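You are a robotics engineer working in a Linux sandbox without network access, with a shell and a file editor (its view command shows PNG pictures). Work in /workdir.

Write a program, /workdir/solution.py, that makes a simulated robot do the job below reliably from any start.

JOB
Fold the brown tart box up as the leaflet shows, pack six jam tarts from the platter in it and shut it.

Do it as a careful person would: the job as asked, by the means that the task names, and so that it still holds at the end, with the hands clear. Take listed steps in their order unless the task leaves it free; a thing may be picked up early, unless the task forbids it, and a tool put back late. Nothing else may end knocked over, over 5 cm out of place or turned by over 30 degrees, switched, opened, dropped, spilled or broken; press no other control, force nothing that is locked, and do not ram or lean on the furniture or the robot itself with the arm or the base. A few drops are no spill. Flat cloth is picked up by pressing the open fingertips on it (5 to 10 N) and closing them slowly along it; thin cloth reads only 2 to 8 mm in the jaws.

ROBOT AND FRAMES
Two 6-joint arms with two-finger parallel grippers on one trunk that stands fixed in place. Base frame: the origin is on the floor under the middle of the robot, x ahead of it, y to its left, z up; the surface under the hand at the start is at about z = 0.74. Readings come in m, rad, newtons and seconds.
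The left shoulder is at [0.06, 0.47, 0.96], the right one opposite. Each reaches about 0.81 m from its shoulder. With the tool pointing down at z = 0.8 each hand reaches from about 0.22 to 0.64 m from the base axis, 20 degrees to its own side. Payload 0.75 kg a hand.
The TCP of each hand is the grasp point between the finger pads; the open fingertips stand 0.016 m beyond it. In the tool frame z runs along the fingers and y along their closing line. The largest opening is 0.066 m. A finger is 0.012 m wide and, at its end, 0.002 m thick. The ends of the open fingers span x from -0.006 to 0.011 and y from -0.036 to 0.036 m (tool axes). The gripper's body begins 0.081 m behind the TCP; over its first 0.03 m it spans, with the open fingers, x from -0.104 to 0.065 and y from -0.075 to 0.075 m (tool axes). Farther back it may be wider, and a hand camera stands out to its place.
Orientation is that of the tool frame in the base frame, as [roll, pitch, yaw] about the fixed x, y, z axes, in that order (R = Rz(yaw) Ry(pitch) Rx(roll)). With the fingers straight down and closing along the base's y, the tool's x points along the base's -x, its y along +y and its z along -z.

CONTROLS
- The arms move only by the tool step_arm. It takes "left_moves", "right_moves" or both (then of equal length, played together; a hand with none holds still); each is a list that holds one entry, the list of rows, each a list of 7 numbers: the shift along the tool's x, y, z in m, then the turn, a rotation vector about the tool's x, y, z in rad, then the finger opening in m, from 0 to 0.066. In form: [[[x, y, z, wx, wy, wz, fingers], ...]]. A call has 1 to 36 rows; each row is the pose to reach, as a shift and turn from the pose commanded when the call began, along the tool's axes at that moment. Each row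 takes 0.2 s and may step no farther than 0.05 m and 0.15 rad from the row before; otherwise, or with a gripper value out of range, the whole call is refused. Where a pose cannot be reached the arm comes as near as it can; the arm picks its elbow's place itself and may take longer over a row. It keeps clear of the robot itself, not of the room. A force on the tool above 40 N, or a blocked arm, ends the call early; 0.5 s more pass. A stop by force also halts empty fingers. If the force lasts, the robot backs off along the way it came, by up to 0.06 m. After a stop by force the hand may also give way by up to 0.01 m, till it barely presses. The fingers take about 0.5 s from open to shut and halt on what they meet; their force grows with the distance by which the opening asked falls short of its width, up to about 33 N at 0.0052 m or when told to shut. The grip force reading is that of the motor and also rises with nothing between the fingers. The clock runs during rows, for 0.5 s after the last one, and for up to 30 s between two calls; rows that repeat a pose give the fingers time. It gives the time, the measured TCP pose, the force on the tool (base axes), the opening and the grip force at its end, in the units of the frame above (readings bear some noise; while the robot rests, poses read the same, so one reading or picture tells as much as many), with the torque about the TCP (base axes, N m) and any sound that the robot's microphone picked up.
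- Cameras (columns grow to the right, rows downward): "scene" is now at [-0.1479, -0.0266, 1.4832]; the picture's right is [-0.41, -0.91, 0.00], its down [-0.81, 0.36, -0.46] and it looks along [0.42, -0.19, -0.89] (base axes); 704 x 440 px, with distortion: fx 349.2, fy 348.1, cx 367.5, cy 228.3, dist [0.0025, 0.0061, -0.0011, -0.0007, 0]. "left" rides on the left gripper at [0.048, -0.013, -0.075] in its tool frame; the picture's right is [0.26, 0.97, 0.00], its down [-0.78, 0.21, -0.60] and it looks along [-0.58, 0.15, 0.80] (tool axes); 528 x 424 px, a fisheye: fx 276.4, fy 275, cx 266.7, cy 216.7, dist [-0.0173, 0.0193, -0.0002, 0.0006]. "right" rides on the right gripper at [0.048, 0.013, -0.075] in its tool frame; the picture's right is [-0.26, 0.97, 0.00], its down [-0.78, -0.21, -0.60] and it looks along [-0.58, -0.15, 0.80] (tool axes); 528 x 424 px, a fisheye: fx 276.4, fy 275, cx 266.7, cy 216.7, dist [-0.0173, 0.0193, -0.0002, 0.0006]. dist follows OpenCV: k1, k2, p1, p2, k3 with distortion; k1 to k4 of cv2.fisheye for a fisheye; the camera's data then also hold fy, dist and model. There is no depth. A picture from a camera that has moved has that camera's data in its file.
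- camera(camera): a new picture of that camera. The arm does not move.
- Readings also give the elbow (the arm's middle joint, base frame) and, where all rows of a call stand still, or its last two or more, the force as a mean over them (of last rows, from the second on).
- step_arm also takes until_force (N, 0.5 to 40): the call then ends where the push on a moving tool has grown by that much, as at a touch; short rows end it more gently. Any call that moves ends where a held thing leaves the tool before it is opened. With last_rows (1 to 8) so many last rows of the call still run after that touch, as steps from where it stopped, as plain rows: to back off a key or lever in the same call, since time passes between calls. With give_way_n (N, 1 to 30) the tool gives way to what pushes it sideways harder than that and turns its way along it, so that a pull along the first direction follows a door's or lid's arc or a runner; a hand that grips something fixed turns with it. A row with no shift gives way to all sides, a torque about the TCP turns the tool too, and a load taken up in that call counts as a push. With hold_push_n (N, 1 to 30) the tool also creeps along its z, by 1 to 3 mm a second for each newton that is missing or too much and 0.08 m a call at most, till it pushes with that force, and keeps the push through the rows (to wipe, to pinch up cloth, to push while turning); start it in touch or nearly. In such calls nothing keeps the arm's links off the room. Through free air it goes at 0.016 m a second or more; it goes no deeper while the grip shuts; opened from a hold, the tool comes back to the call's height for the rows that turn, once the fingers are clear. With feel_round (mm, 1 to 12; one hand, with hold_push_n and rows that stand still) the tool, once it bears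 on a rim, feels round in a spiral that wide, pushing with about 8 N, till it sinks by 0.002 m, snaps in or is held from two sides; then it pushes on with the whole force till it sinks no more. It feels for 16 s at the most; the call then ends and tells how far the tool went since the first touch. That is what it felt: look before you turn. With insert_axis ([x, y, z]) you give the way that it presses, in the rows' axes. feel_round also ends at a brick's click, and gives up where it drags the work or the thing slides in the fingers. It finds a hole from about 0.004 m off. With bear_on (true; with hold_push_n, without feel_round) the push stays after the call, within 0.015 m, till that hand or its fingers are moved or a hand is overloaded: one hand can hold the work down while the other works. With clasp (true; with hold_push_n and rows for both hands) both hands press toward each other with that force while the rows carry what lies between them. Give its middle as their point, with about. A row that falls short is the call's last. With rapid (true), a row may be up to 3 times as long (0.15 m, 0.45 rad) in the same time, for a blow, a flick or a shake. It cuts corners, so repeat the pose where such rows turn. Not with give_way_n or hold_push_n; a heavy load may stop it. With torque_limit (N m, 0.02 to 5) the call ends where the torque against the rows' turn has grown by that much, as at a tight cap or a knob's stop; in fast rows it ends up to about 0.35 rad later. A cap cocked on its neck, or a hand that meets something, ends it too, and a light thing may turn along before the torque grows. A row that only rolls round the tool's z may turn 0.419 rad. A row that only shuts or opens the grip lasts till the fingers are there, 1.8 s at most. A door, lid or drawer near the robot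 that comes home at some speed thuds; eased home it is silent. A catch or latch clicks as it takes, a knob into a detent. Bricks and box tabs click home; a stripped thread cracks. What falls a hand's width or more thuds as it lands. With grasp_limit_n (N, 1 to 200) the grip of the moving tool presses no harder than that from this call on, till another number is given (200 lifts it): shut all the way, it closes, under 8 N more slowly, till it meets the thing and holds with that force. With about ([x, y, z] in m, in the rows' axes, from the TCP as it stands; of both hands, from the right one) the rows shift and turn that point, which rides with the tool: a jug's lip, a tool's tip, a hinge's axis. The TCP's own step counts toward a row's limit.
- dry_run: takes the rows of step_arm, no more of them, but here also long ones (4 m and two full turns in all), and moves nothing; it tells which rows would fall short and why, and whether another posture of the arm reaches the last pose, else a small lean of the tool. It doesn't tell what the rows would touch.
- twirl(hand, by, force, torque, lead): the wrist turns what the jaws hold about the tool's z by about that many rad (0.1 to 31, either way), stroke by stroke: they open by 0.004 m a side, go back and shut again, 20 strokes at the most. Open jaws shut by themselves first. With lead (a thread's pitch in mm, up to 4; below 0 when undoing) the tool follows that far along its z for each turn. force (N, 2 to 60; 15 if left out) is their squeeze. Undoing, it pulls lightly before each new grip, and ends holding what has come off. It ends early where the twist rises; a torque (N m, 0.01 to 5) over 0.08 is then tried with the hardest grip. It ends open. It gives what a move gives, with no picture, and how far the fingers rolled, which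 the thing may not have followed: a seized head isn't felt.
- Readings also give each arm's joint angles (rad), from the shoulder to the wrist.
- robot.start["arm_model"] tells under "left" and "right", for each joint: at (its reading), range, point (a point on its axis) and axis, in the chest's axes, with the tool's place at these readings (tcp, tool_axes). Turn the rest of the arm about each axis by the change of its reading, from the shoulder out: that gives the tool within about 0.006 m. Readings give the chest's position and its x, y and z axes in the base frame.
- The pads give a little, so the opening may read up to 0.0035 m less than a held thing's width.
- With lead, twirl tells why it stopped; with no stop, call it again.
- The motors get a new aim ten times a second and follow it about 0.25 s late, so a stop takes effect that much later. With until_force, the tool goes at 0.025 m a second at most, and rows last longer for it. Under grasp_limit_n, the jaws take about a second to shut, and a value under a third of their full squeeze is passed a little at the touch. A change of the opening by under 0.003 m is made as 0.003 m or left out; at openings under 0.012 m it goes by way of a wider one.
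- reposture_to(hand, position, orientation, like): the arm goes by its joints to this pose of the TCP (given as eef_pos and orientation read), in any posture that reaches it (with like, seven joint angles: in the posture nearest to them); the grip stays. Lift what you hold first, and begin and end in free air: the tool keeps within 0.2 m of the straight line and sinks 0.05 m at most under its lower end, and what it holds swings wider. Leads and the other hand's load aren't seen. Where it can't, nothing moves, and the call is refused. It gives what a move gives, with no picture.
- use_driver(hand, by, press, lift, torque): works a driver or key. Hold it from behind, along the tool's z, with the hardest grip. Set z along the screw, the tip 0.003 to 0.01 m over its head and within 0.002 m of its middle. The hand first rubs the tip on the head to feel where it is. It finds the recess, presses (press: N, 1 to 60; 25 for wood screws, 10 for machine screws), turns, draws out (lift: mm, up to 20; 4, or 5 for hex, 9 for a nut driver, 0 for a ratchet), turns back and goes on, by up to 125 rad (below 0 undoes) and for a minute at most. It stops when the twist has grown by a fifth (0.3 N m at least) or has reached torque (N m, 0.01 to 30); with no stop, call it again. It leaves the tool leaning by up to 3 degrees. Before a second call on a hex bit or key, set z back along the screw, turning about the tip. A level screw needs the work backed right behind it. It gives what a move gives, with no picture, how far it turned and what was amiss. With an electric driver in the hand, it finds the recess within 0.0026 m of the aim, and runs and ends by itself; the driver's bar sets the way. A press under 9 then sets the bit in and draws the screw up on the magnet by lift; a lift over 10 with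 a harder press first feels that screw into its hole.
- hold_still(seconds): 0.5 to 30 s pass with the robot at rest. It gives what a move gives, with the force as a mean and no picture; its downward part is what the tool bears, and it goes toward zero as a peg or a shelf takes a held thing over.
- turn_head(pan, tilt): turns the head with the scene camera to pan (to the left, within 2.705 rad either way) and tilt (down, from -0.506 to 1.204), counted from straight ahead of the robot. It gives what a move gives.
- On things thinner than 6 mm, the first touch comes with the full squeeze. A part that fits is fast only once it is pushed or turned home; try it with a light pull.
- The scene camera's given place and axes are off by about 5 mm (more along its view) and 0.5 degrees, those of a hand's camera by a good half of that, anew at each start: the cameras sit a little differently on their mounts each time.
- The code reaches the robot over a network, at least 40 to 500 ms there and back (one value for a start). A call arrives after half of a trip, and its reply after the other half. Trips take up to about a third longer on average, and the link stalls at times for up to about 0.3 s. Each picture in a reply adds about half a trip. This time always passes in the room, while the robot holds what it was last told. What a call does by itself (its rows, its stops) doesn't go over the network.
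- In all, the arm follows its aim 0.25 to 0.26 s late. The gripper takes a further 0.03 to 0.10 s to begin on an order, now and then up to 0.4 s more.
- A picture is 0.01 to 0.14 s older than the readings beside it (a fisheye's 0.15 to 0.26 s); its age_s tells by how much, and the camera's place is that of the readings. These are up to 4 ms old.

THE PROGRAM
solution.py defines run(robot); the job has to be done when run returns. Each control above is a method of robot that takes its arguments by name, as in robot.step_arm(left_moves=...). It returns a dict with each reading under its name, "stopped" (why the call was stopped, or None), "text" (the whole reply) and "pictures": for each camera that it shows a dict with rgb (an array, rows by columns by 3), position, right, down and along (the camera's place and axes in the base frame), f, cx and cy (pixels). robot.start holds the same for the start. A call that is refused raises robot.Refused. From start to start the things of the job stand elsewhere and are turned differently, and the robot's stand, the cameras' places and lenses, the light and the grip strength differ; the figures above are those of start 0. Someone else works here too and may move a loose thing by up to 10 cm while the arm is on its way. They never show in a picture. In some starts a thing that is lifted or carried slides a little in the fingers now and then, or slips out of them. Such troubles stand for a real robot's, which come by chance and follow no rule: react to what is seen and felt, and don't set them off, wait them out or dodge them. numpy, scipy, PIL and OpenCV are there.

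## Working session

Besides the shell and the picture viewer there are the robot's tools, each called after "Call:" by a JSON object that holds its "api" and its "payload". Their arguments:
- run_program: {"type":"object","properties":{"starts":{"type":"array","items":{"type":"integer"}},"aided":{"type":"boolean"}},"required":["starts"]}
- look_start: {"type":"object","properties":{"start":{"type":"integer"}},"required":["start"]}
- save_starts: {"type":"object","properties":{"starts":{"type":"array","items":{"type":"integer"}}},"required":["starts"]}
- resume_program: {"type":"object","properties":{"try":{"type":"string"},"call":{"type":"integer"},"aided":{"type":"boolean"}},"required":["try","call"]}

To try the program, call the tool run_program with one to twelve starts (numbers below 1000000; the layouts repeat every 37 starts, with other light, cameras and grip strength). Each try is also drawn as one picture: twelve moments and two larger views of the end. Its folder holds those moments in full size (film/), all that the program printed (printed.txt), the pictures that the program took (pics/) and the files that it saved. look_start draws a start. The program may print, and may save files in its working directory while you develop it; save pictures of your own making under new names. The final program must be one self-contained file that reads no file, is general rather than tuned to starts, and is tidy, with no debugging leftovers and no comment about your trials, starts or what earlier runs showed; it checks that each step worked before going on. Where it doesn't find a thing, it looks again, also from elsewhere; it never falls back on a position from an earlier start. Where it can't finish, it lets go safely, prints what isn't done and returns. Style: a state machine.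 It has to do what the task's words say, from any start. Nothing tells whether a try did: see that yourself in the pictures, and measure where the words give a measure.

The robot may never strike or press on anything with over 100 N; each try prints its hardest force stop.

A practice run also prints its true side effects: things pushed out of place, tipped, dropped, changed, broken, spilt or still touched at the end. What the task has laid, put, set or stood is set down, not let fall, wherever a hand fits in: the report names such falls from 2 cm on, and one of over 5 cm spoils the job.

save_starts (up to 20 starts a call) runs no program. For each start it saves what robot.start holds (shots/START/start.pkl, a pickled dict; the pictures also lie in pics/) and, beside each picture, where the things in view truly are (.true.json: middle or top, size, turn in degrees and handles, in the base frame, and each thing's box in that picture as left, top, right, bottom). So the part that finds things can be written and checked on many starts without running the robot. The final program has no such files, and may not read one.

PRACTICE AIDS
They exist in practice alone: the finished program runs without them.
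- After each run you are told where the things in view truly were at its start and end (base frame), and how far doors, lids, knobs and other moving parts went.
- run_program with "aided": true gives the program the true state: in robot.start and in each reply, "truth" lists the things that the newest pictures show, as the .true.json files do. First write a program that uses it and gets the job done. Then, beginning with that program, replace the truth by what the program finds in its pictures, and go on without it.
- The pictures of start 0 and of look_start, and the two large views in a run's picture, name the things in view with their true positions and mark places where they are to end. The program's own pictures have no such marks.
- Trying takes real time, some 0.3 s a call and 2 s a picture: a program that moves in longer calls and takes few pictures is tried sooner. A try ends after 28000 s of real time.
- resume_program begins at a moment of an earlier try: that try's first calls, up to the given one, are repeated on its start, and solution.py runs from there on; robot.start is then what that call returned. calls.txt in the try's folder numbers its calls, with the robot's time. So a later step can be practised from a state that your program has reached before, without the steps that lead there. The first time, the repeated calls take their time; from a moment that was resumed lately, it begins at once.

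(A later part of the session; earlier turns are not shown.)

```bash
cd /workdir; cat src/a_geometry.py src/b_box.py src/f_motion.py
```

```text
import copy
import itertools

import cv2
import numpy as np
from scipy.linalg import block_diag
from scipy.spatial import cKDTree
from scipy.spatial.transform import Rotation

# ---------------------------------------------------------------- geometry

MM = 0.001
DEG = np.pi / 180
EX, EY, EZ = np.eye(3)
TABLE_Z = 0.74


def unit(v):
    v = np.asarray(v, float)
    return v / (np.linalg.norm(v, axis=-1, keepdims=True) + 1e-12)


def cross(a, b):
    a, b = np.asarray(a), np.asarray(b)
    return a[..., [1, 2, 0]] * b[..., [2, 0, 1]] - a[..., [2, 0, 1]] * b[..., [1, 2, 0]]


def rot(vector):
    return cv2.Rodrigues(np.asarray(vector, float))[0]


def rotvec(matrix):
    return Rotation.from_matrix(matrix).as_rotvec()


def rot_y(a):
    c, s = np.cos(a), np.sin(a)
    return np.array([[c, 0, s], [0, 1.0, 0], [-s, 0, c]])


def rot_z(a):
    c, s = np.cos(a), np.sin(a)
    return np.array([[c, -s, 0], [s, c, 0], [0, 0, 1.0]])


def wrap(angle, period=2 * np.pi):
    return (angle + period / 2) % period - period / 2


def tool_axes(along, closing):
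    """Tool orientation with the fingers along one vector, closing along another."""
    z = unit(along)
    y = unit(closing - z * (z @ closing))
    return np.column_stack([cross(y, z), y, z])


DOWN = tool_axes(-EZ, EY)

# ---------------------------------------------------------------- arm kinematics

HANDS = ("left", "right")
SIDE = {"left": 1.0, "right": -1.0}
OTHER = {"left": "right", "right": "left"}
JOINT_MIN = np.array([-3.05, -1.81, 0.30, -3.05, -1.83, -3.05])
JOINT_MAX = np.array([3.05, 1.22, 3.10, 3.05, 2.19, 3.05])
UPPER_ARM = np.array([0.0595, 0.0, 0.3])
FOREARM = 0.3
WRIST_TO_TCP = 0.1998


def shoulder(hand):
    return np.array([0.06, 0.47 * SIDE[hand], 0.96])


def chain(hand, q):
    """TCP position and axes, then a point on each joint's axis and that axis."""
    k, top = -SIDE[hand], shoulder(hand)
    r0 = rot_z(k * q[0])
    r2 = r0 @ rot_y(q[1] + q[2])
    elbow = top + r0 @ rot_y(q[1]) @ UPPER_ARM
    wrist = elbow + r2[:, 2] * FOREARM
    r3 = r2 @ rot_z(k * q[3])
    r5 = r3 @ rot_y(q[4]) @ rot_z(k * q[5])
    points = np.array([top, top, elbow, wrist, wrist, wrist])
    axes = np.array([k * EZ, r0[:, 1], r0[:, 1], k * r2[:, 2], r3[:, 1], k * r5[:, 2]])
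    return wrist + r5[:, 2] * WRIST_TO_TCP, r5, points, axes


def forward(hand, q):
    return chain(hand, q)[:2]


def inverse(hand, position, axes, like=None):
    """Joint angles for a pose, with the wrist bent downward; they run on from `like` without a jump."""
    k = -SIDE[hand]
    w = position - axes[:, 2] * WRIST_TO_TCP - shoulder(hand)
    a, crank = np.linalg.norm(UPPER_ARM), np.arctan2(UPPER_ARM[0], UPPER_ARM[2])
    bend = np.arccos(np.clip((w @ w - a * a - FOREARM ** 2) / (2 * a * FOREARM), -1, 1))
    yaw = np.arctan2(w[1], w[0])
    q1 = (np.arctan2(np.hypot(w[0], w[1]), w[2]) - crank
          - np.arctan2(FOREARM * np.sin(bend), a + FOREARM * np.cos(bend)))
    q2 = bend + crank
    m = (rot_z(yaw) @ rot_y(q1 + q2)).T @ axes
    q = np.array([k * yaw, q1, q2, k * np.arctan2(m[1, 2], m[0, 2]), np.arccos(np.clip(m[2, 2], -1, 1)),
                  k * np.arctan2(m[2, 1], -m[2, 0])])
    return q if like is None else like + wrap(q - like)


def joint_margin(q):
    return min((q - JOINT_MIN).min(), (JOINT_MAX - q).min())


def gravity_torque(hand, q):
    """Rough torque of the links' weight about each joint."""
    _, axes, points, joint_axes = chain(hand, q)
    masses = ((0.8, (points[1] + points[2]) / 2, 2), (0.9, 0.4 * points[2] + 0.6 * points[3], 3),
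              (0.9, points[3] + 0.09 * axes[:, 2], 6))
    torque = np.zeros(6)
    for mass, centre, joints in masses:
        torque[:joints] += (cross(centre - points, -9.8 * mass * EZ) * joint_axes).sum(1)[:joints]
    return torque

# ---------------------------------------------------------------- the box
# Box frame: origin in the middle of the floor panel, halfway through the card;
# y points to the front wall, z up.  "Far" is the +x side, "near" the -x side.

HALF_CARD = 1.5 * MM
SIDE_X, EAR_Y, FRONT_Y, TOP_Y, INNER_Y = 96.5, 98.2, 101.7, 144.7, 151.5
BACK_Y, LID_Y, FLAP_Y, WING_X = -101.6, -145.0, -338.5, 91.8
SIDES = {1: "far", -1: "near"}


class Hull:
    """The convex hull of an outline."""

    def __init__(self, outline):
        corners = cv2.convexHull(outline.astype(np.float32))[:, 0].astype(float)
        self.inward = unit(np.roll(corners, -1, 0) - corners)[:, ::-1] * [-1, 1]
        self.offset = (corners * self.inward).sum(1)

    def depth(self, points):
        """How far 2-D points lie within it."""
        return (points @ self.inward.T - self.offset).min(-1)


class Panel:
    """A stiff piece of the blank.  The outline is in mm, as it lies flat."""

    def __init__(self, parent, pivot, axis, outline, creases):
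        self.parent = parent
        self.pivot = np.array([*pivot, 0.0]) * MM
        self.axis = np.array([*axis, 0.0])
        self.outline = np.array(outline, float) * MM
        self.creases = creases          # sides of the outline that are not cut edges
        self.hull = Hull(self.outline)


def make_panels():
    def both(half):
        return half + [(-x, y) for x, y in reversed(half)]

    panels = {
        "floor": Panel(None, (0, 0), (1, 0), both([(SIDE_X, FRONT_Y), (SIDE_X, BACK_Y)]), (0, 1, 2, 3)),
        "front": Panel("floor", (0, FRONT_Y), (1, 0), both([(98.5, TOP_Y), (98.5, FRONT_Y)]), (1, 3)),
        "top": Panel("front", (0, TOP_Y), (1, 0), both([(94, INNER_Y), (94, TOP_Y)]), (1, 3)),
        "inner": Panel("top", (0, INNER_Y), (1, 0), both(
            [(37, 192.8), (39, 195.8), (67, 195.8), (69, 192.8), (91.3, 192.8), (94, INNER_Y)]), (5,)),
        "back": Panel("floor", (0, BACK_Y), (-1, 0), both([(SIDE_X, BACK_Y), (SIDE_X, LID_Y)]), (1, 3)),
        "lid": Panel("back", (0, LID_Y), (-1, 0), both([(WING_X, LID_Y), (WING_X, FLAP_Y)]), (0, 1, 2, 3)),
        "flap": Panel("lid", (0, FLAP_Y), (-1, 0), both([(87.6, FLAP_Y), (75.6, -373.8)]), (3,)),
    }
    for s, name in SIDES.items():
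        def half(parent, pivot, axis, outline, creases):
            return Panel(parent, (s * pivot[0], pivot[1]), axis, [(s * x, y) for x, y in outline], creases)

        side = name + " side"
        panels[side] = half("floor", (SIDE_X, 0), (0, -s), [
            (SIDE_X, EAR_Y), (140, EAR_Y), (140, -EAR_Y), (SIDE_X, -EAR_Y)], (0, 2, 3))
        panels[name + " front ear"] = half(side, (119, EAR_Y), (1, 0), [
            (100, EAR_Y), (100, 154.3), (128, 154.3), (138.1, 134.3), (138.1, EAR_Y)], (4,))
        panels[name + " back ear"] = half(side, (119, -EAR_Y), (-1, 0), [
            (100, -EAR_Y), (100, -149.6), (128, -149.6), (138.1, -129.4), (138.1, -EAR_Y)], (4,))
        panels[name + " wing"] = half("lid", (WING_X, -240), (0, -s), [
            (WING_X, -151), (102.4, -154.5), (111.9, -162.9), (127.3, -189), (127.3, -318.7),
            (WING_X, -333)], (5,))
    return panels


PANELS = make_panels()
NAMES = list(PANELS)
FOLDS = NAMES[1:]
SLOTS = [np.array([(s * 35, 92.8), (s * 71.5, 92.8), (s * 71.5, 97.2), (s * 35, 97.2)]) * MM for s in (1, -1)]


def table_frame(place):
    """The origin and axes of a thing that lies on the table at (x, y, yaw)."""
    return np.array([place[0], place[1], TABLE_Z]), rot_z(place[2])


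def panel_poses(frame, angles):
    """For each panel the (R, t) that takes its flat coordinates to the base frame; angles are in degrees."""
    poses = {"floor": (frame[1], frame[0] + HALF_CARD * EZ)}
    for name in FOLDS:
        panel = PANELS[name]
        r, t = poses[panel.parent]
        turn = rot(panel.axis * angles.get(name, 0.0) * DEG)
        poses[name] = (r @ turn, t + r @ (panel.pivot - turn @ panel.pivot))
    return poses


def carried_by(fold):
    """The panels that turn with a fold."""
    names = [fold]
    for name in FOLDS:
        names += [name] * (PANELS[name].parent in names)
    return names


def sample_edges():
    """Points along all edges: panel, edge number, fold (0 on a cut edge), flat position and outward normal."""
    rings = [(name, p.outline, p.creases, 1) for name, p in PANELS.items()]
    rings += [("floor", slot, (), -1) for slot in SLOTS]
    rows, edge = [], 0
    for name, outline, creases, sense in rings:
        following = np.roll(outline, -1, 0)
        sense *= np.sign((outline[:, 0] * following[:, 1] - outline[:, 1] * following[:, 0]).sum())
        folds = [fold for fold in FOLDS if name in (fold, PANELS[fold].parent)]
        for i, (a, b) in enumerate(zip(outline, following)):
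            length, middle = np.linalg.norm(b - a), np.r_[(a + b) / 2, 0]
            if length < 4.2 * MM:
                continue
            fold = min(folds, key=lambda f: abs(cross(PANELS[f].axis, middle - PANELS[f].pivot)[2]))
            normal = sense * unit(b - a)[::-1] * [1, -1]
            count = max(1, int(length / ((9 if i in creases else 5) * MM)))
            rows += [(NAMES.index(name), edge, NAMES.index(fold) * (i in creases),
                      *(a + (b - a) * (k + 0.5) / count), 0, *normal, 0) for k in range(count)]
            edge += 1
    rows = np.array(rows)
    return (*rows[:, :3].T.astype(int), rows[:, 3:6], rows[:, 6:9])


EDGE_PANEL, EDGE_NUMBER, EDGE_FOLD, EDGE_POINT, EDGE_NORMAL = sample_edges()


def first_hit(poses, eye, directions):
    """For rays from the eye, the distance to the nearest panel's face."""
    best = np.full(len(directions), np.inf)
    for name, (r, t) in poses.items():
        start, d = (eye - t) @ r, directions @ r
        reach = (np.sign(start[2]) * HALF_CARD - start[2]) / (d[:, 2] + 1e-12)
        hit = (reach > 0) & (reach < best) & (PANELS[name].hull.depth(start[:2] + d[:, :2] * reach[:, None]) > 0)
        best[hit] = reach[hit]
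    return best
# ---------------------------------------------------------------- moving the arms

OPEN = 0.066
TIP = 0.016                                 # the fingertips beyond the TCP
SAG = np.array([0, 0.145, 0.13, 0.65, 0.5, 0]) * DEG            # per N m of weight
GIVE = np.array([0.6, 0.145, 0.13, 0.65, 0.5, 2.5]) * DEG       # per N m of load
PLAY = np.array([0.3, 0.22, 0.28, 0.13, 0.12, 0.28]) * DEG      # half the dead band of friction
PLAY_BY_LOAD = np.array([0, 0.065, 0.05, 0, 0, 0]) * DEG
MOST_ROWS = 36


class Trouble(Exception):
    """A step didn't work."""


class Slip(Trouble):
    """Fingertips slid off what they pressed on."""


def follow(hand, q, poses):
    """The joints for poses in a row, from a posture on; None where one is out of reach."""
    result = []
    for position, axes in poses:
        q = inverse(hand, position, axes, q)
        if joint_margin(q) < 0:
            return None
        result.append(q)
    return result


def line(start, end, step=0.03, turn=0.1):
    """Poses along a straight line between two poses, without the first."""
    (p0, r0), (p1, r1) = start, end
    spin = rotvec(r0.T @ r1)
    count = max(1, int(np.ceil(max(np.linalg.norm(p1 - p0) / step, np.linalg.norm(spin) / turn) - 1e-6)))
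    return [(p0 + (p1 - p0) * k / count, r0 @ rot(spin * k / count)) for k in range(1, count + 1)]


def swing(hand, start, end):
    """Joints along a straight line between two postures, without the first."""
    poses = [forward(hand, start + (end - start) * t) for t in np.linspace(0, 1, 13)]
    pace = max(max(np.linalg.norm(b[0] - a[0]) / 0.042, np.linalg.norm(rotvec(a[1].T @ b[1])) / 0.13)
               for a, b in zip(poses, poses[1:]))
    count = max(1, int(np.ceil(max(12 * pace, abs(end - start).max() / 0.2))))
    return [start + (end - start) * k / count for k in range(1, count + 1)]


class Arm:
    """What is known of one arm: readings, the pose it aims at, and the command that gets it there."""

    def __init__(self, hand, estimate, reply):
        self.hand, self.estimate = hand, estimate
        self.read(reply)
        self.grip = OPEN
        self.slack = np.zeros(6)        # where the joints stand in their dead bands
        self.bias = np.zeros(6)         # what the model of sag and friction misses here
        self.aim = self.joints.copy()
        self.command = self.joints - SAG * gravity_torque(hand, self.joints)

    def read(self, reply):
        hand = self.hand
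        self.tool_reading = (np.array(reply[hand + "_eef_pos"]),
                             Rotation.from_euler("xyz", reply[hand + "_orientation"]).as_matrix())
        rough = np.delete(reply[hand + "_joint angles"], 2)
        fine = inverse(hand, *self.tool_reading, rough)
        self.joints = fine if abs(fine - rough).max() < 0.005 else rough
        self.force = np.array(reply.get(hand + "_mean force", reply[hand + "_ft_force"]))
        self.torque = np.array(reply[hand + "_torque"])
        self.width = reply[hand + "_grip_width"]
        self.squeeze = reply[hand + "_gripper_force"]

    @property
    def true_joints(self):
        return self.estimate.true_joints(self.hand, self.joints)

    @property
    def pose(self):
        """Where the TCP truly is."""
        return forward(self.hand, self.true_joints)

    @property
    def aimed_joints(self):
        return self.estimate.true_joints(self.hand, self.aim)

    @property
    def aimed_pose(self):
        return forward(self.hand, self.aimed_joints)

    def restart(self):
        """After a stop the robot takes the place it has got to as its command."""
        self.aim, self.slack = self.joints.copy(), np.zeros(6)
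        self.command = self.joints - SAG * gravity_torque(self.hand, self.joints) + self.bias

    def commands(self, path):
        """Commands, with sag and friction made up for, for a list of (true joints, opening, push)."""
        result, last = [], self.command
        for q, grip, push in path:
            aim = self.estimate.reading_for(self.hand, q)
            load = gravity_torque(self.hand, aim)
            band = PLAY + PLAY_BY_LOAD * abs(load)
            if np.isscalar(push) and push:
                self.slack *= 0.7
            else:
                self.slack = np.clip(self.slack + 8 * (aim - self.aim), -band, band)
            self.bias *= np.exp(-abs(aim - self.aim).max() / 0.8)
            self.aim, self.grip = aim, self.grip if grip is None else float(np.clip(grip, 0, OPEN))
            tcp, tool, points, joint_axes = chain(self.hand, q)
            effort = cross(joint_axes, tcp + TIP * tool[:, 2] - points) @ (-push * EZ if np.isscalar(push) else push)
            command = aim - SAG * load + GIVE * effort + self.slack + self.bias
            (p0, r0), (p1, r1) = forward(self.hand, last), forward(self.hand, command)
            count = int(max(np.linalg.norm(p1 - p0) / 0.046, np.linalg.norm(rotvec(r0.T @ r1)) / 0.14)) + 1
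            result += [(last + (command - last) * k / count, self.grip) for k in range(1, count + 1)]
            last = command
        return result

    def correct(self):
        """Learns from how far the joints are off their aims; only for an arm that touches nothing."""
        error = self.aim - self.joints
        band = PLAY + PLAY_BY_LOAD * abs(gravity_torque(self.hand, self.aim))
        off = abs(error) > np.array([0.05, 0.05, 0.07, 0.15, 0.12, 0.25]) * DEG
        onward = self.slack * np.sign(error) > 0.8 * band
        self.bias = np.clip(self.bias + off * error * np.where(onward, 1.0, 0.5), -1.5 * DEG, 1.5 * DEG)
        self.slack = np.where(off, np.sign(error) * band, self.slack)

    def rows(self, commands):
        position, axes = forward(self.hand, self.command)
        result = []
        for q, grip in commands:
            p, r = forward(self.hand, q)
            result.append([*map(float, axes.T @ (p - position)), *map(float, rotvec(axes.T @ r)), grip])
        self.command = commands[-1][0]
        return [result]


class Rig:
    """The robot: both arms, the cameras and the estimate that they feed."""

    def __init__(self, robot):
        self.robot = robot
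        self.estimate = Estimate()
        self.arms = {hand: Arm(hand, self.estimate, robot.start) for hand in HANDS}
        self.heard = ""
        self.stops = 0
        table, card = bench_palette(Picture("scene", robot.start["pictures"]["scene"]))
        tables = {camera: bench_palette(Picture(camera, data))[0] for camera, data in robot.start["pictures"].items()}
        self.palettes = {camera: (own, own + card - table) for camera, own in tables.items()}

    def take(self, reply):
        for arm in self.arms.values():
            arm.read(reply)
        self.heard += reply["text"]
        return reply

    def play(self, paths, rest=0, **options):
        """Plays paths of one or both hands together.  Returns why the robot stopped, if it did."""
        paths = {hand: self.arms[hand].commands(path + path[-1:] * rest) for hand, path in paths.items()}
        length = max(len(path) for path in paths.values())
        paths = {hand: path + path[-1:] * (length - len(path)) for hand, path in paths.items()}
        first = 0
        while first < length:
            count = self.rows_that_fit(paths, first, length)
            moves = {hand + "_moves": self.arms[hand].rows(path[first:first + count])
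                     for hand, path in paths.items()}
            reply = self.take(self.robot.step_arm(**moves, **options))
            if reply["stopped"] or "out of reach" in reply["text"]:
                self.stops += 1
                for hand in HANDS if reply["stopped"] else paths:
                    self.arms[hand].restart()
                return reply["stopped"] or "out of reach"
            first += count
        return None

    @staticmethod
    def rows_that_fit(paths, first, length):
        count = min(MOST_ROWS, length - first)
        for hand, path in paths.items():
            start = forward(hand, path[first][0])[1]
            for k in range(count):
                if np.linalg.norm(rotvec(start.T @ forward(hand, path[first + k][0])[1])) > 2.5:
                    count = k
                    break
        return count

    def settle(self, hand, within=0.8 * MM, tries=4):
        """Brings a free hand to its aim."""
        arm = self.arms[hand]
        for _ in range(tries):
            if np.linalg.norm(arm.pose[0] - arm.aimed_pose[0]) < within:
                return
            arm.correct()
            if self.play({hand: [(arm.aimed_joints, None, 0)]}, rest=1):
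                return

    def reposture(self, hand, q):
        """Goes to a posture by the joints, which also makes the command known exactly."""
        arm = self.arms[hand]
        arm.bias[:] = 0
        command = arm.commands([(q, None, 0)])[-1][0]
        position, axes = forward(hand, command)
        self.take(self.robot.reposture_to(
            hand=hand, position=position.tolist(), like=np.insert(command, 2, 0).tolist(),
            orientation=Rotation.from_matrix(axes).as_euler("xyz").tolist()))
        arm.command = command

    def picture(self, camera):
        data = self.robot.camera(camera=camera)["pictures"][camera]
        if camera == "scene":
            picture = Picture(camera, data)
        else:
            arm = self.arms[camera]
            picture = Picture(camera, data, arm.joints, arm.tool_reading)
        picture.sort_colours(self.palettes[camera])
        self.estimate.place_camera(picture)
        return picture

    def turn_head(self, toward):
        """Turns the scene camera to a spot on the table."""
        pan = float(np.arctan2(toward[1], toward[0] + 0.15))
        tilt = float(np.arctan2(0.74, np.hypot(toward[1], toward[0] + 0.15)))
        self.take(self.robot.turn_head(pan=pan, tilt=min(tilt, 1.2)))
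```

```bash
cd /workdir; cat src/h_holds.py src/i_scene.py; cat dev/har.py; cat mk.py
```

```text
# ---------------------------------------------------------------- holds
# A hold is a place of the hand in the box's frame: in mm and degrees, with z counted from the table.

PIN = 32            # the push that pins the card to the table; friction in the joints takes about 12 N of it
FIRM = 200          # the hardest grip
REACH = 0.597       # from the shoulder to the wrist
BASE = table_frame((0, 0, 0))


def sind(angle):
    return np.sin(angle * DEG)


def cosd(angle):
    return np.cos(angle * DEG)


def heading(angle):
    return np.array([cosd(angle), sind(angle)])


def steps(start, end, size):
    """Even steps from one value to another, without the first."""
    return np.linspace(start, end, max(1, int(np.ceil(abs(end - start) / size - 1e-9))) + 1)[1:]


def blend(start, end, count):
    """Even steps from one row of values to another, both included."""
    return np.linspace(np.array(start, float), np.array(end, float), count + 1)


class Hold:
    def __init__(self, point, along, closing, width, finger=0, grip=None, push=0):
        """`point` is the end of the pad ahead (1) or behind (-1) along `closing`, or the middle (0).

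        `grip` is the opening asked for, if not `width`; `push` is a force, or just its downward part."""
        self.axes = tool_axes(np.asarray(along, float), np.asarray(closing, float))
        self.middle = np.asarray(point, float) - finger * width / 2 * self.axes[:, 1]
        self.width = width
        self.grip = width if grip is None else grip
        self.push = push

    def pose(self, frame, turned):
        axes = frame[1] @ self.axes * [turned, turned, 1]
        return frame[0] + frame[1] @ self.middle * MM - axes @ TIP_CENTRE, axes

    def but(self, **changes):
        hold = copy.copy(self)
        vars(hold).update(changes)
        return hold

    def moved(self, shift):
        return self.but(middle=self.middle + shift)

    def drawn_back(self, distance):
        return self.moved(-distance * self.axes[:, 2]).but(push=0)

    def opened(self, width):
        return self.but(width=width, grip=width, push=0)

    def swung(self, pivot, axis, angle):
        turn = rot(axis * angle * DEG)
        return self.but(axes=turn @ self.axes, middle=pivot + turn @ (self.middle - pivot))


class Seam:
    """The upright plane across a crease that lies on the table: u runs outward from the crease."""

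    def __init__(self, x, y, out, length=0.0):
        self.origin, self.out, self.length = np.array([x, y, 0.0]), np.asarray(out, float), length

    def point(self, u, z):
        return self.origin + u * self.out + z * EZ

    def toward(self, angle):
        return cosd(angle) * self.out + sind(angle) * EZ

    def hold(self, u, z, lean, width, **options):
        """The inner fingertip at (u, z), with the hand leaning inward."""
        return Hold(self.point(u, z), self.toward(lean - 90), self.toward(lean), width, -1, **options)

    def on_flap(self, angle, radius, crease=None, **options):
        """The fingers shut on the faces of the flap, with their ends at a radius from the crease."""
        crease = self.point(0, 1.5) if crease is None else crease
        return Hold(crease + radius * self.toward(angle), -self.toward(angle), self.toward(angle - 90), 3,
                    grip=0, **options)


def on_panel(name, angles, point, along, **options):
    """The fingers shut on the faces of a panel; the point and their direction are given as it lies flat."""
    r, t = panel_poses((np.zeros(3), np.eye(3)), angles)[name]
    return Hold(r @ point + t / MM, r @ along, r @ EZ, 3, grip=0, **options)


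def side_hold(s, angle, y, lean, radius, **options):
    """The fingers shut on a side wall from above, the wrist leaning toward the front."""
    return on_panel(SIDES[s] + " side", {SIDES[s] + " side": angle}, (s * (SIDE_X + radius), y, 0),
                    (-s * cosd(lean), -sind(lean), 0), **options)


def leaning(out, side):
    """Axes for fingers that close along y, with the wrist leaning out over the front and toward the near side."""
    turn = rot(-out * DEG * EX)
    return -(cosd(side) * turn @ EZ - sind(side) * EX), turn @ EY


class Reach:
    """The holds that outline a piece of work for one hand, and the ways round that the hand may take."""

    def __init__(self, hand, holds, ways=(1, -1)):
        self.hand, self.holds, self.ways = hand, holds, ways

    def posture(self, frame, blocks, other=None, near=None, spare=0.0, gap=0.004):
        """The way round and the posture in which the hand gets through best: (score, turned, joints) or None."""
        hand, best = self.hand, None
        for turned in self.ways:
            corners = [hold.pose(frame, turned) for hold in self.holds]
            if max(np.linalg.norm(p - WRIST_TO_TCP * r[:, 2] - shoulder(hand)) for p, r in corners) > REACH - spare:
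                continue
            poses, widths = corners[:1], [self.holds[0].width * MM]
            for a, b, hold in zip(corners, corners[1:], self.holds[1:]):
                poses += line(a, b, 0.06, 0.18)
                widths += [hold.width * MM] * (len(poses) - len(widths))
            path = follow(hand, inverse(hand, *poses[0]), poses)
            if path is None or np.array(path)[:, 4].min() < 0.18 + 4 * spare:
                continue
            slack, room = min(map(joint_margin, path)), clearance(hand, path, widths, blocks, other).min()
            if slack > 0.04 + 4 * spare and room > gap + spare:
                score = min(slack, 0.3) + 10 * min(room, 0.035) - 0.1 * abs(np.array(path)[:, 3]).max()
                score -= 0 if near is None else 0.04 * abs(path[0] - near).max()
                if best is None or score > best[0]:
                    best = (score, turned, path[0])
        return best


class Work:
    """One hand at one piece of work."""

    def __init__(self, scene, reach, frame=None, blocks=None):
        self.scene, self.rig, self.hand = scene, scene.rig, reach.hand
        self.arm = self.rig.arms[self.hand]
        self.frame = scene.frame if frame is None else frame
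        blocks = scene.obstacles if blocks is None else blocks
        other = scene.other_arm(self.hand)
        best = (reach.posture(self.frame, blocks, other, self.arm.aimed_joints)
                or reach.posture(self.frame, blocks, other, self.arm.aimed_joints, gap=-0.004))
        if best is None:
            raise Trouble(f"the {self.hand} hand can't work there")
        _, self.turned, self.posture = best
        self.last = reach.holds[0]

    @property
    def width(self):
        return self.arm.width / MM

    def fingertip(self, finger=0):
        """Where the end of a pad truly is."""
        position, axes = self.arm.pose
        tip = position + axes @ (TIP_CENTRE + finger * self.turned * self.arm.width / 2 * EY)
        return (tip - self.frame[0]) @ self.frame[1] / MM

    def approach(self, hold, look=True):
        """Travels to a hold in free air, and looks at the box from there."""
        goal = inverse(self.hand, *hold.pose(self.frame, self.turned), self.posture)
        self.scene.travel(self.hand, goal, hold.grip * MM)
        self.last = hold
        if look:
            self.look()

    def look(self, spread=2 * MM):
        self.scene.look(self.hand, spread)
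        frame = self.scene.frame
        if np.linalg.norm(frame[0] - self.frame[0]) + 0.2 * np.linalg.norm(frame[1][0] - self.frame[1][0]) > 0.04:
            raise Trouble("the box isn't where it was")
        self.frame = frame

    def path(self, holds, step):
        poses, extras, last = [], [], self.arm.aimed_pose
        for hold in holds:
            poses += line(last, hold.pose(self.frame, self.turned), step, 0.12)
            push = hold.push if np.isscalar(hold.push) else self.frame[1] @ hold.push
            extras += [(hold.grip * MM, push)] * (len(poses) - len(extras))
            last = poses[-1]
        joints = follow(self.hand, self.arm.aimed_joints, poses)
        if joints is None:
            raise Trouble(f"the {self.hand} hand can't reach its work")
        return [(q, *extra) for q, extra in zip(joints, extras)]

    def do(self, holds, squeeze=FIRM, rest=1, step=0.025):
        """Goes through the holds.  Returns False if it stopped because a held thing left the fingers."""
        stopped = self.rig.play({self.hand: self.path(holds, step)}, rest, grasp_limit_n=squeeze)
        self.last = holds[-1]
        if stopped and "left the tool" not in stopped:
            raise Trouble(f"the {self.hand} hand was stopped ({stopped})")
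        return not stopped

    def carry(self, holds, squeeze=FIRM, rest=1, step=0.025):
        """Goes through holds in which the fingers have to keep what they hold."""
        if not self.do(holds, squeeze, rest, step):
            raise Trouble(f"the {self.hand} hand lost its hold")

    def arrive(self, hold):
        """Goes to a hold that touches nothing, exactly."""
        self.do([hold])
        self.rig.settle(self.hand)

    def take_card(self, hold):
        """Shuts the fingers on a panel that stands between them."""
        self.do([hold.but(push=0)] * 4)
        if not 0.8 < self.width < 6:
            raise Trouble(f"the {self.hand} hand missed the card")

    def let_go(self, width=24, distance=70):
        hold = self.last.opened(width)
        ease = [self.last.but(push=self.last.push / 2), self.last.but(push=0)] if np.any(self.last.push) else []
        self.do(ease + [hold] * 3 + [hold.drawn_back(distance)], rest=2)

    def lift_off(self, distance=80):
        """Takes the push off fingertips that press on something, and draws them back."""
        self.do([self.last.but(push=self.last.push / 2), self.last.moved(4 * EZ).but(push=0),
                 self.last.moved(4 * EZ).drawn_back(distance)], rest=2)
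# ---------------------------------------------------------------- what stands on the table

PARK = {hand: inverse(hand, np.array([0.30, 0.47 * SIDE[hand], 1.07]), DOWN) for hand in HANDS}
GAZES = ((0.42, -0.14), (0.42, -0.4), (0.42, 0.12))         # spots on the bench that the head turns to


class Scene:
    """The box, the things around it, and the ways between them."""

    def __init__(self, robot):
        self.rig = Rig(robot)
        self.estimate = self.rig.estimate
        self.platter = self.leaflet = None
        self.tarts = []
        self.bench_from = (0.265, -0.72)        # the bench is known to reach this near and this far to the right
        self.stage = None       # the stage of the work that the box has been placed for
        self.steady = None      # the left hand's work while it holds the box down, and the count of stops before it

    @property
    def frame(self):
        return table_frame(self.estimate.place)

    @property
    def angles(self):
        return self.estimate.angles

    @property
    def things(self):
        return [thing for thing in (self.platter, self.leaflet) if thing] + [Tart(spot) for spot in self.tarts]

    @property
    def obstacles(self):
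        return [SHOULDER_PLATE] + self.things

    def in_box_frame(self, point):
        origin, axes = self.frame
        return (point - origin) @ axes / MM

    def other_arm(self, hand):
        arm = self.rig.arms[OTHER[hand]]
        return arm_points(arm.hand, arm.true_joints, arm.width)

    def travel(self, hand, goal, grip=None):
        arm = self.rig.arms[hand]
        blocks = self.obstacles + [TABLE] + box_blocks(self.estimate.poses())
        route = find_route(hand, arm.aimed_joints, goal, max(arm.width, grip or 0), blocks, self.other_arm(hand))
        stopped = self.rig.play({hand: [(q, grip, 0) for q in route]}, rest=2, grasp_limit_n=FIRM)
        if stopped:
            raise Trouble(f"the {hand} hand was stopped on its way ({stopped})")

    def park(self, *hands):
        if "left" in hands:
            self.let_box_go()
        for hand in hands:
            if abs(self.rig.arms[hand].aimed_joints - PARK[hand]).max() > 0.2:
                self.travel(hand, PARK[hand], OPEN)

    def let_box_go(self):
        if self.steady:
            (work, _), self.steady = self.steady, None
            work.lift_off(90)

    def withdraw(self):
        """Lets go of everything and draws both hands back, whatever they were doing."""
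        self.steady = None
        for hand in HANDS[::-1]:
            arm = self.rig.arms[hand]
            position, axes = arm.pose
            if position[2] > TABLE_Z + 0.14 and arm.squeeze < 2:
                continue
            arm.restart()
            grip = min(OPEN, arm.width + 0.018)
            path = [(arm.aimed_joints, grip, 0)] * 3
            for shift in (0.02 * EZ - 0.07 * axes[:, 2], -0.07 * axes[:, 2], 0.06 * EZ, 0.02 * EZ):
                way = follow(hand, arm.aimed_joints, line((position, axes), (position + shift, axes), 0.015))
                if way:
                    path += [(q, grip, 0) for q in way]
                    break
            for _ in range(2):
                if not self.rig.play({hand: path}, rest=2, grasp_limit_n=FIRM):
                    break

    def see_things(self, picture):
        """Places the platter, its tarts and the leaflet, as far as a picture shows them plainly."""
        score, centre, yaw = find_platter(picture)
        if score > 0.55:
            self.platter = Block((*centre, TABLE_Z), rot_z(yaw), (*PLATTER_HALF, PLATTER_HEIGHT))
            spots = find_tarts(picture, centre - 0.17, centre + 0.17, TABLE_Z + PLATTER_HEIGHT)
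            self.tarts = [spot for spot in spots if self.platter.distance(spot) < 0.005][:6]
        score, foot, yaw = find_leaflet(picture)
        if score > 0.25:
            axes, (width, height) = leaflet_axes(yaw), LEAFLET_SIZE
            self.leaflet = Block((*foot, TABLE_Z) + axes @ (0.045, 0, height / 2), axes,
                                 (0.05, width / 2 + 0.005, height / 2 + 0.005))

    def look(self, hand=None, spread=2 * MM):
        """Brings the box's place and folds up to date; it may have been pushed by about `spread`."""
        self.estimate.loosen_box(spread)
        pictures = [self.rig.picture(camera) for camera in ("scene", hand) if camera]
        fit = self.match(pictures)
        for gaze in GAZES:
            if fit:
                break
            self.withdraw()
            self.park(*HANDS)
            self.rig.turn_head(gaze)
            fit = self.match([self.rig.picture("scene")])
            self.rig.turn_head(GAZES[0])
            if fit and hand:
                raise Trouble("the box was out of sight")
        if not fit:
            raise Trouble("the box can't be found")
        self.estimate.last_seen = self.angles
        return fit

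    def match(self, pictures):
        """Fits the box where it is expected, or else where the scene picture shows it; None if neither does."""
        estimate = self.estimate
        near = Fit(estimate, pictures)
        if len(pictures) > 1 and near.agreement()[1] < 0.5:
            near.undo()
            near = Fit(estimate, pictures[:1])
        if near.agreement()[0] > 0.75:
            return near
        found_near = estimate.x, estimate.cov
        near.undo()
        estimate.put_box(search_box(estimate, pictures[0]), 5 * MM)
        far = Fit(estimate, pictures)
        if far.agreement()[0] > max(0.6, np.nan_to_num(near.agreement()[0]) + 0.1):
            return far
        if near.agreement()[0] > 0.5:
            estimate.x, estimate.cov = found_near
            return near
        near.undo()
        return None
"""Practice harness: logs, records pictures, saves and restores checkpoints."""
import os,sys,pickle,glob,time,traceback,zlib
import sol
from sol import *
np.set_printoptions(precision=1,suppress=True,linewidth=220)
TN={'left side':'far side','right side':'near side','left front ear':'far front ear','right front ear':'near front ear','left back ear':'far back ear','right back ear':'near back ear','front wall':'front','wall top':'top','inner wall':'inner','back wall':'back','lid':'lid','lid flap':'flap','left lid wing':'far wing','right lid wing':'near wing'}
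def short(f): return ''.join(w[0] for w in f.split()) if ' ' in f else f[:3]
LOG=None
def log(*a):
    print('%4d %6.1f'%(SPY.n,SPY.clock),*a,file=LOG,flush=True)
class Spy:
    def __init__(s,robot,n=0):
        s._r=robot;s.n=n;s.start=robot.start;s.Refused=robot.Refused;s.truth={};s.fresh={};s.tarts=[];s.datas={};s.note(robot.start)
    def note(s,r):
        s.last=r;s.clock=r.get('clock',getattr(s,'clock',0))
        if r.get('pictures') and r.get('truth'):
            for t in r['truth']:
                k=t['name'].replace('brown tart box ','');s.truth[k]=t;s.fresh[k]=t
            s.tarts=[t['centre'] for t in r['truth'] if t['name']=='jam tart']
    def __getattr__(s,k):
        f=getattr(s._r,k)
        def g(**a):
            try: r=f(**a)
            except s.Refused as e: s.n+=1;log('   REFUSED',k,e);raise
            s.n+=1;s.note(r)
            if k=='camera': s.datas[a['camera']]=r['pictures'][a['camera']]
            ex=[l[:160] for l in r['text'].split('\n') if any(w in l for w in('sound','click','thud','stopped','reach','heard'))]
            if ex: log('   !',k,ex)
            return r
        return g
def truth_now():
    T={TN[k]:t['now'] for k,t in SPY.fresh.items() if k in TN};b=SPY.fresh.get('brown tart box')
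    return T,None if b is None else np.array([*b['centre'][:2],wrap(b['yaw']-180,360)*DEG,b['tilt']])
def patch():
    opic=Rig.picture
    def picture(self,camera):
        p=opic(self,camera);d=dict(SPY.datas[camera]);d.pop('rgb')
        p.rec=dict(camera=camera,data=d,n=SPY.n,joints=p.joints,tool=None if camera=='scene' else self.arms[camera].tool_reading,palette=self.palettes[camera],width=None if camera=='scene' else self.arms[camera].width,tarts=SPY.tarts)
        pickle.dump(p.rec,open('rec/p%04d.pkl'%SPY.n,'wb'));return p
    Rig.picture=picture
    ofit=Fit.__init__
    def fit(self,e,pictures):
        before=e.angles;p0=e.place;ofit(self,e,pictures);T,b=truth_now();A=e.angles
        pickle.dump(dict(prior=self.prior,x=e.x,cov=e.cov,pics=[p.rec['n'] for p in pictures],T=T,box=b),open('rec/f%04d_%d.pkl'%(SPY.n,len(glob.glob('rec/f%04d*'%SPY.n))),'wb'))
        s=' '.join(short(f)+'%.0f'%A[f]+('/%.0f'%T[f] if f in T else '')+('*' if f in T and abs(T[f]-A[f])>5 else '') for f in FOLDS if abs(A[f])>2.5 or abs(T.get(f,0))>2.5)
        log('  fit',''.join(p.camera[0] for p in pictures),(self.agreement()*100).round(),'at',e.place/[MM,MM,DEG],'err',None if b is None else (e.place-b[:3])/[MM,MM,DEG],'TILT %.0f'%b[3] if b is not None and b[3] else '',s)
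    Fit.__init__=fit
    olook=Scene.look
    def look(self,*a,**k): SPY.fresh={};return olook(self,*a,**k)
    Scene.look=look
    odo=Work.do
    def do(self,holds,*a,**k):
        try: return odo(self,holds,*a,**k)
        finally:
            f=[f for f in traceback.extract_stack()[:-1] if f.name not in('do','carry','arrive')][-1]
            log('    do',self.hand[0],f.name,f.lineno,'miss',self.fingertip()-self.last.middle,'w %.1f/%.0f'%(self.width,self.last.grip),'sq %.0f'%self.arm.squeeze,'F',(self.frame[1].T@self.arm.force).round())
    Work.do=do
    def logged(name):
        f=getattr(sol,name)
        def g(*a,**k):
            log(' >',name,*[x for x in a if isinstance(x,(int,float,str))],*[x*1000 for x in a if isinstance(x,np.ndarray)]);r=f(*a,**k)
            if isinstance(r,(bool,int,np.ndarray)): log(' <',name,r*1000 if isinstance(r,np.ndarray) else r,*([np.array(min(SPY.tarts,key=lambda t:np.linalg.norm(t-r)))*1000] if name=='spot_tart' and SPY.tarts else []))
            return r
        setattr(sol,name,g)
    for name in 'move_box calibrate pinch_up crease_side sweep_ear hold_box_down squeeze_ear break_front_crease curl_inner_wall break_back_crease roll_front_wall latch_front_wall fold_by_grip hem_wing swing_lid_over tuck_flap press_lid_home move_tart spot_tart'.split():
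        if hasattr(sol,name): logged(name)
    sol.print=lambda *a:(log('PRINT',*a),print(*a))
def key(r): return '%.1f_%08x'%(r['clock'],zlib.crc32(repr([list(r[h+'_joint angles']) for h in HANDS]).encode()))
def stages():
    S={k:v for k,v in vars(sol).items() if isinstance(v,Stage)}
    for k,d in vars(sol).items():
        if isinstance(d,dict) and k!='__builtins__': S.update({'%s%s'%(k,j):v for j,v in d.items() if isinstance(v,Stage)})
    return S
def save(job):
    if 'left_joint angles' not in SPY.last: return
    sc=job.scene;stage=sc.stage;sc.stage=next((k for k,v in stages().items() if v is stage),None);sc.rig.robot=None
    try: pickle.dump((SPY.n,job),open('ck/%04d_%s.pkl'%(SPY.n,key(SPY.last)),'wb'))
    finally: sc.stage=stage;sc.rig.robot=SPY
def main(robot,until=None,hook=None):
    global SPY,LOG
    os.makedirs('ck',exist_ok=True);os.makedirs('rec',exist_ok=True);LOG=open('log.txt','w');SPY=Spy(robot);patch()
    if robot.start['clock']>0:
        start=os.getcwd().split('_start')[-1]
        files=sorted(glob.glob('/workdir/runs/*_start%s/ck/*_%s.pkl'%(start,key(robot.start)))) or sorted(glob.glob('/workdir/runs/*_start%s/ck/*_%.1f_*.pkl'%(start,robot.start['clock'])))
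        SPY.n,job=pickle.load(open(files[-1],'rb'));sc=job.scene;sc.rig.robot=SPY;sc.stage=stages().get(sc.stage)
        job.runs={s:job.runs.get(s,0) for s in STATES_OF_JOB};log('resumed',files[-1])
    else: job=Job(SPY)
    if hook: hook(job)
    while job.state:
        save(job);log('==',job.state.__name__)
        if until and until(job): log('stopped by harness');return
        try: job.step()
        except Exception: log(traceback.format_exc());raise
    log('END')
"""python mk.py ['until expr'] ['hook code'] : writes a practice solution.py that runs the present sources under the harness"""
import glob,os,sys,shutil
n=len(glob.glob('/workdir/dev/v/*'));d='/workdir/dev/v/%03d'%n;os.makedirs(d)
os.system('python /workdir/build.py %s/sol.py'%d);shutil.copy('/workdir/dev/har.py',d)
until=sys.argv[1] if len(sys.argv)>1 and sys.argv[1] else 'False';hook=sys.argv[2] if len(sys.argv)>2 else 'pass'
open('/workdir/solution.py','w').write('import sys\nsys.path.insert(0,%r)\nimport har,sol\nfrom sol import *\ndef hook(job):\n    scene=job.scene\n    %s\ndef run(robot):\n    har.main(robot,lambda job: %s,hook)\n'%(d,hook.replace('\n','\n    '),until));print(d)
```

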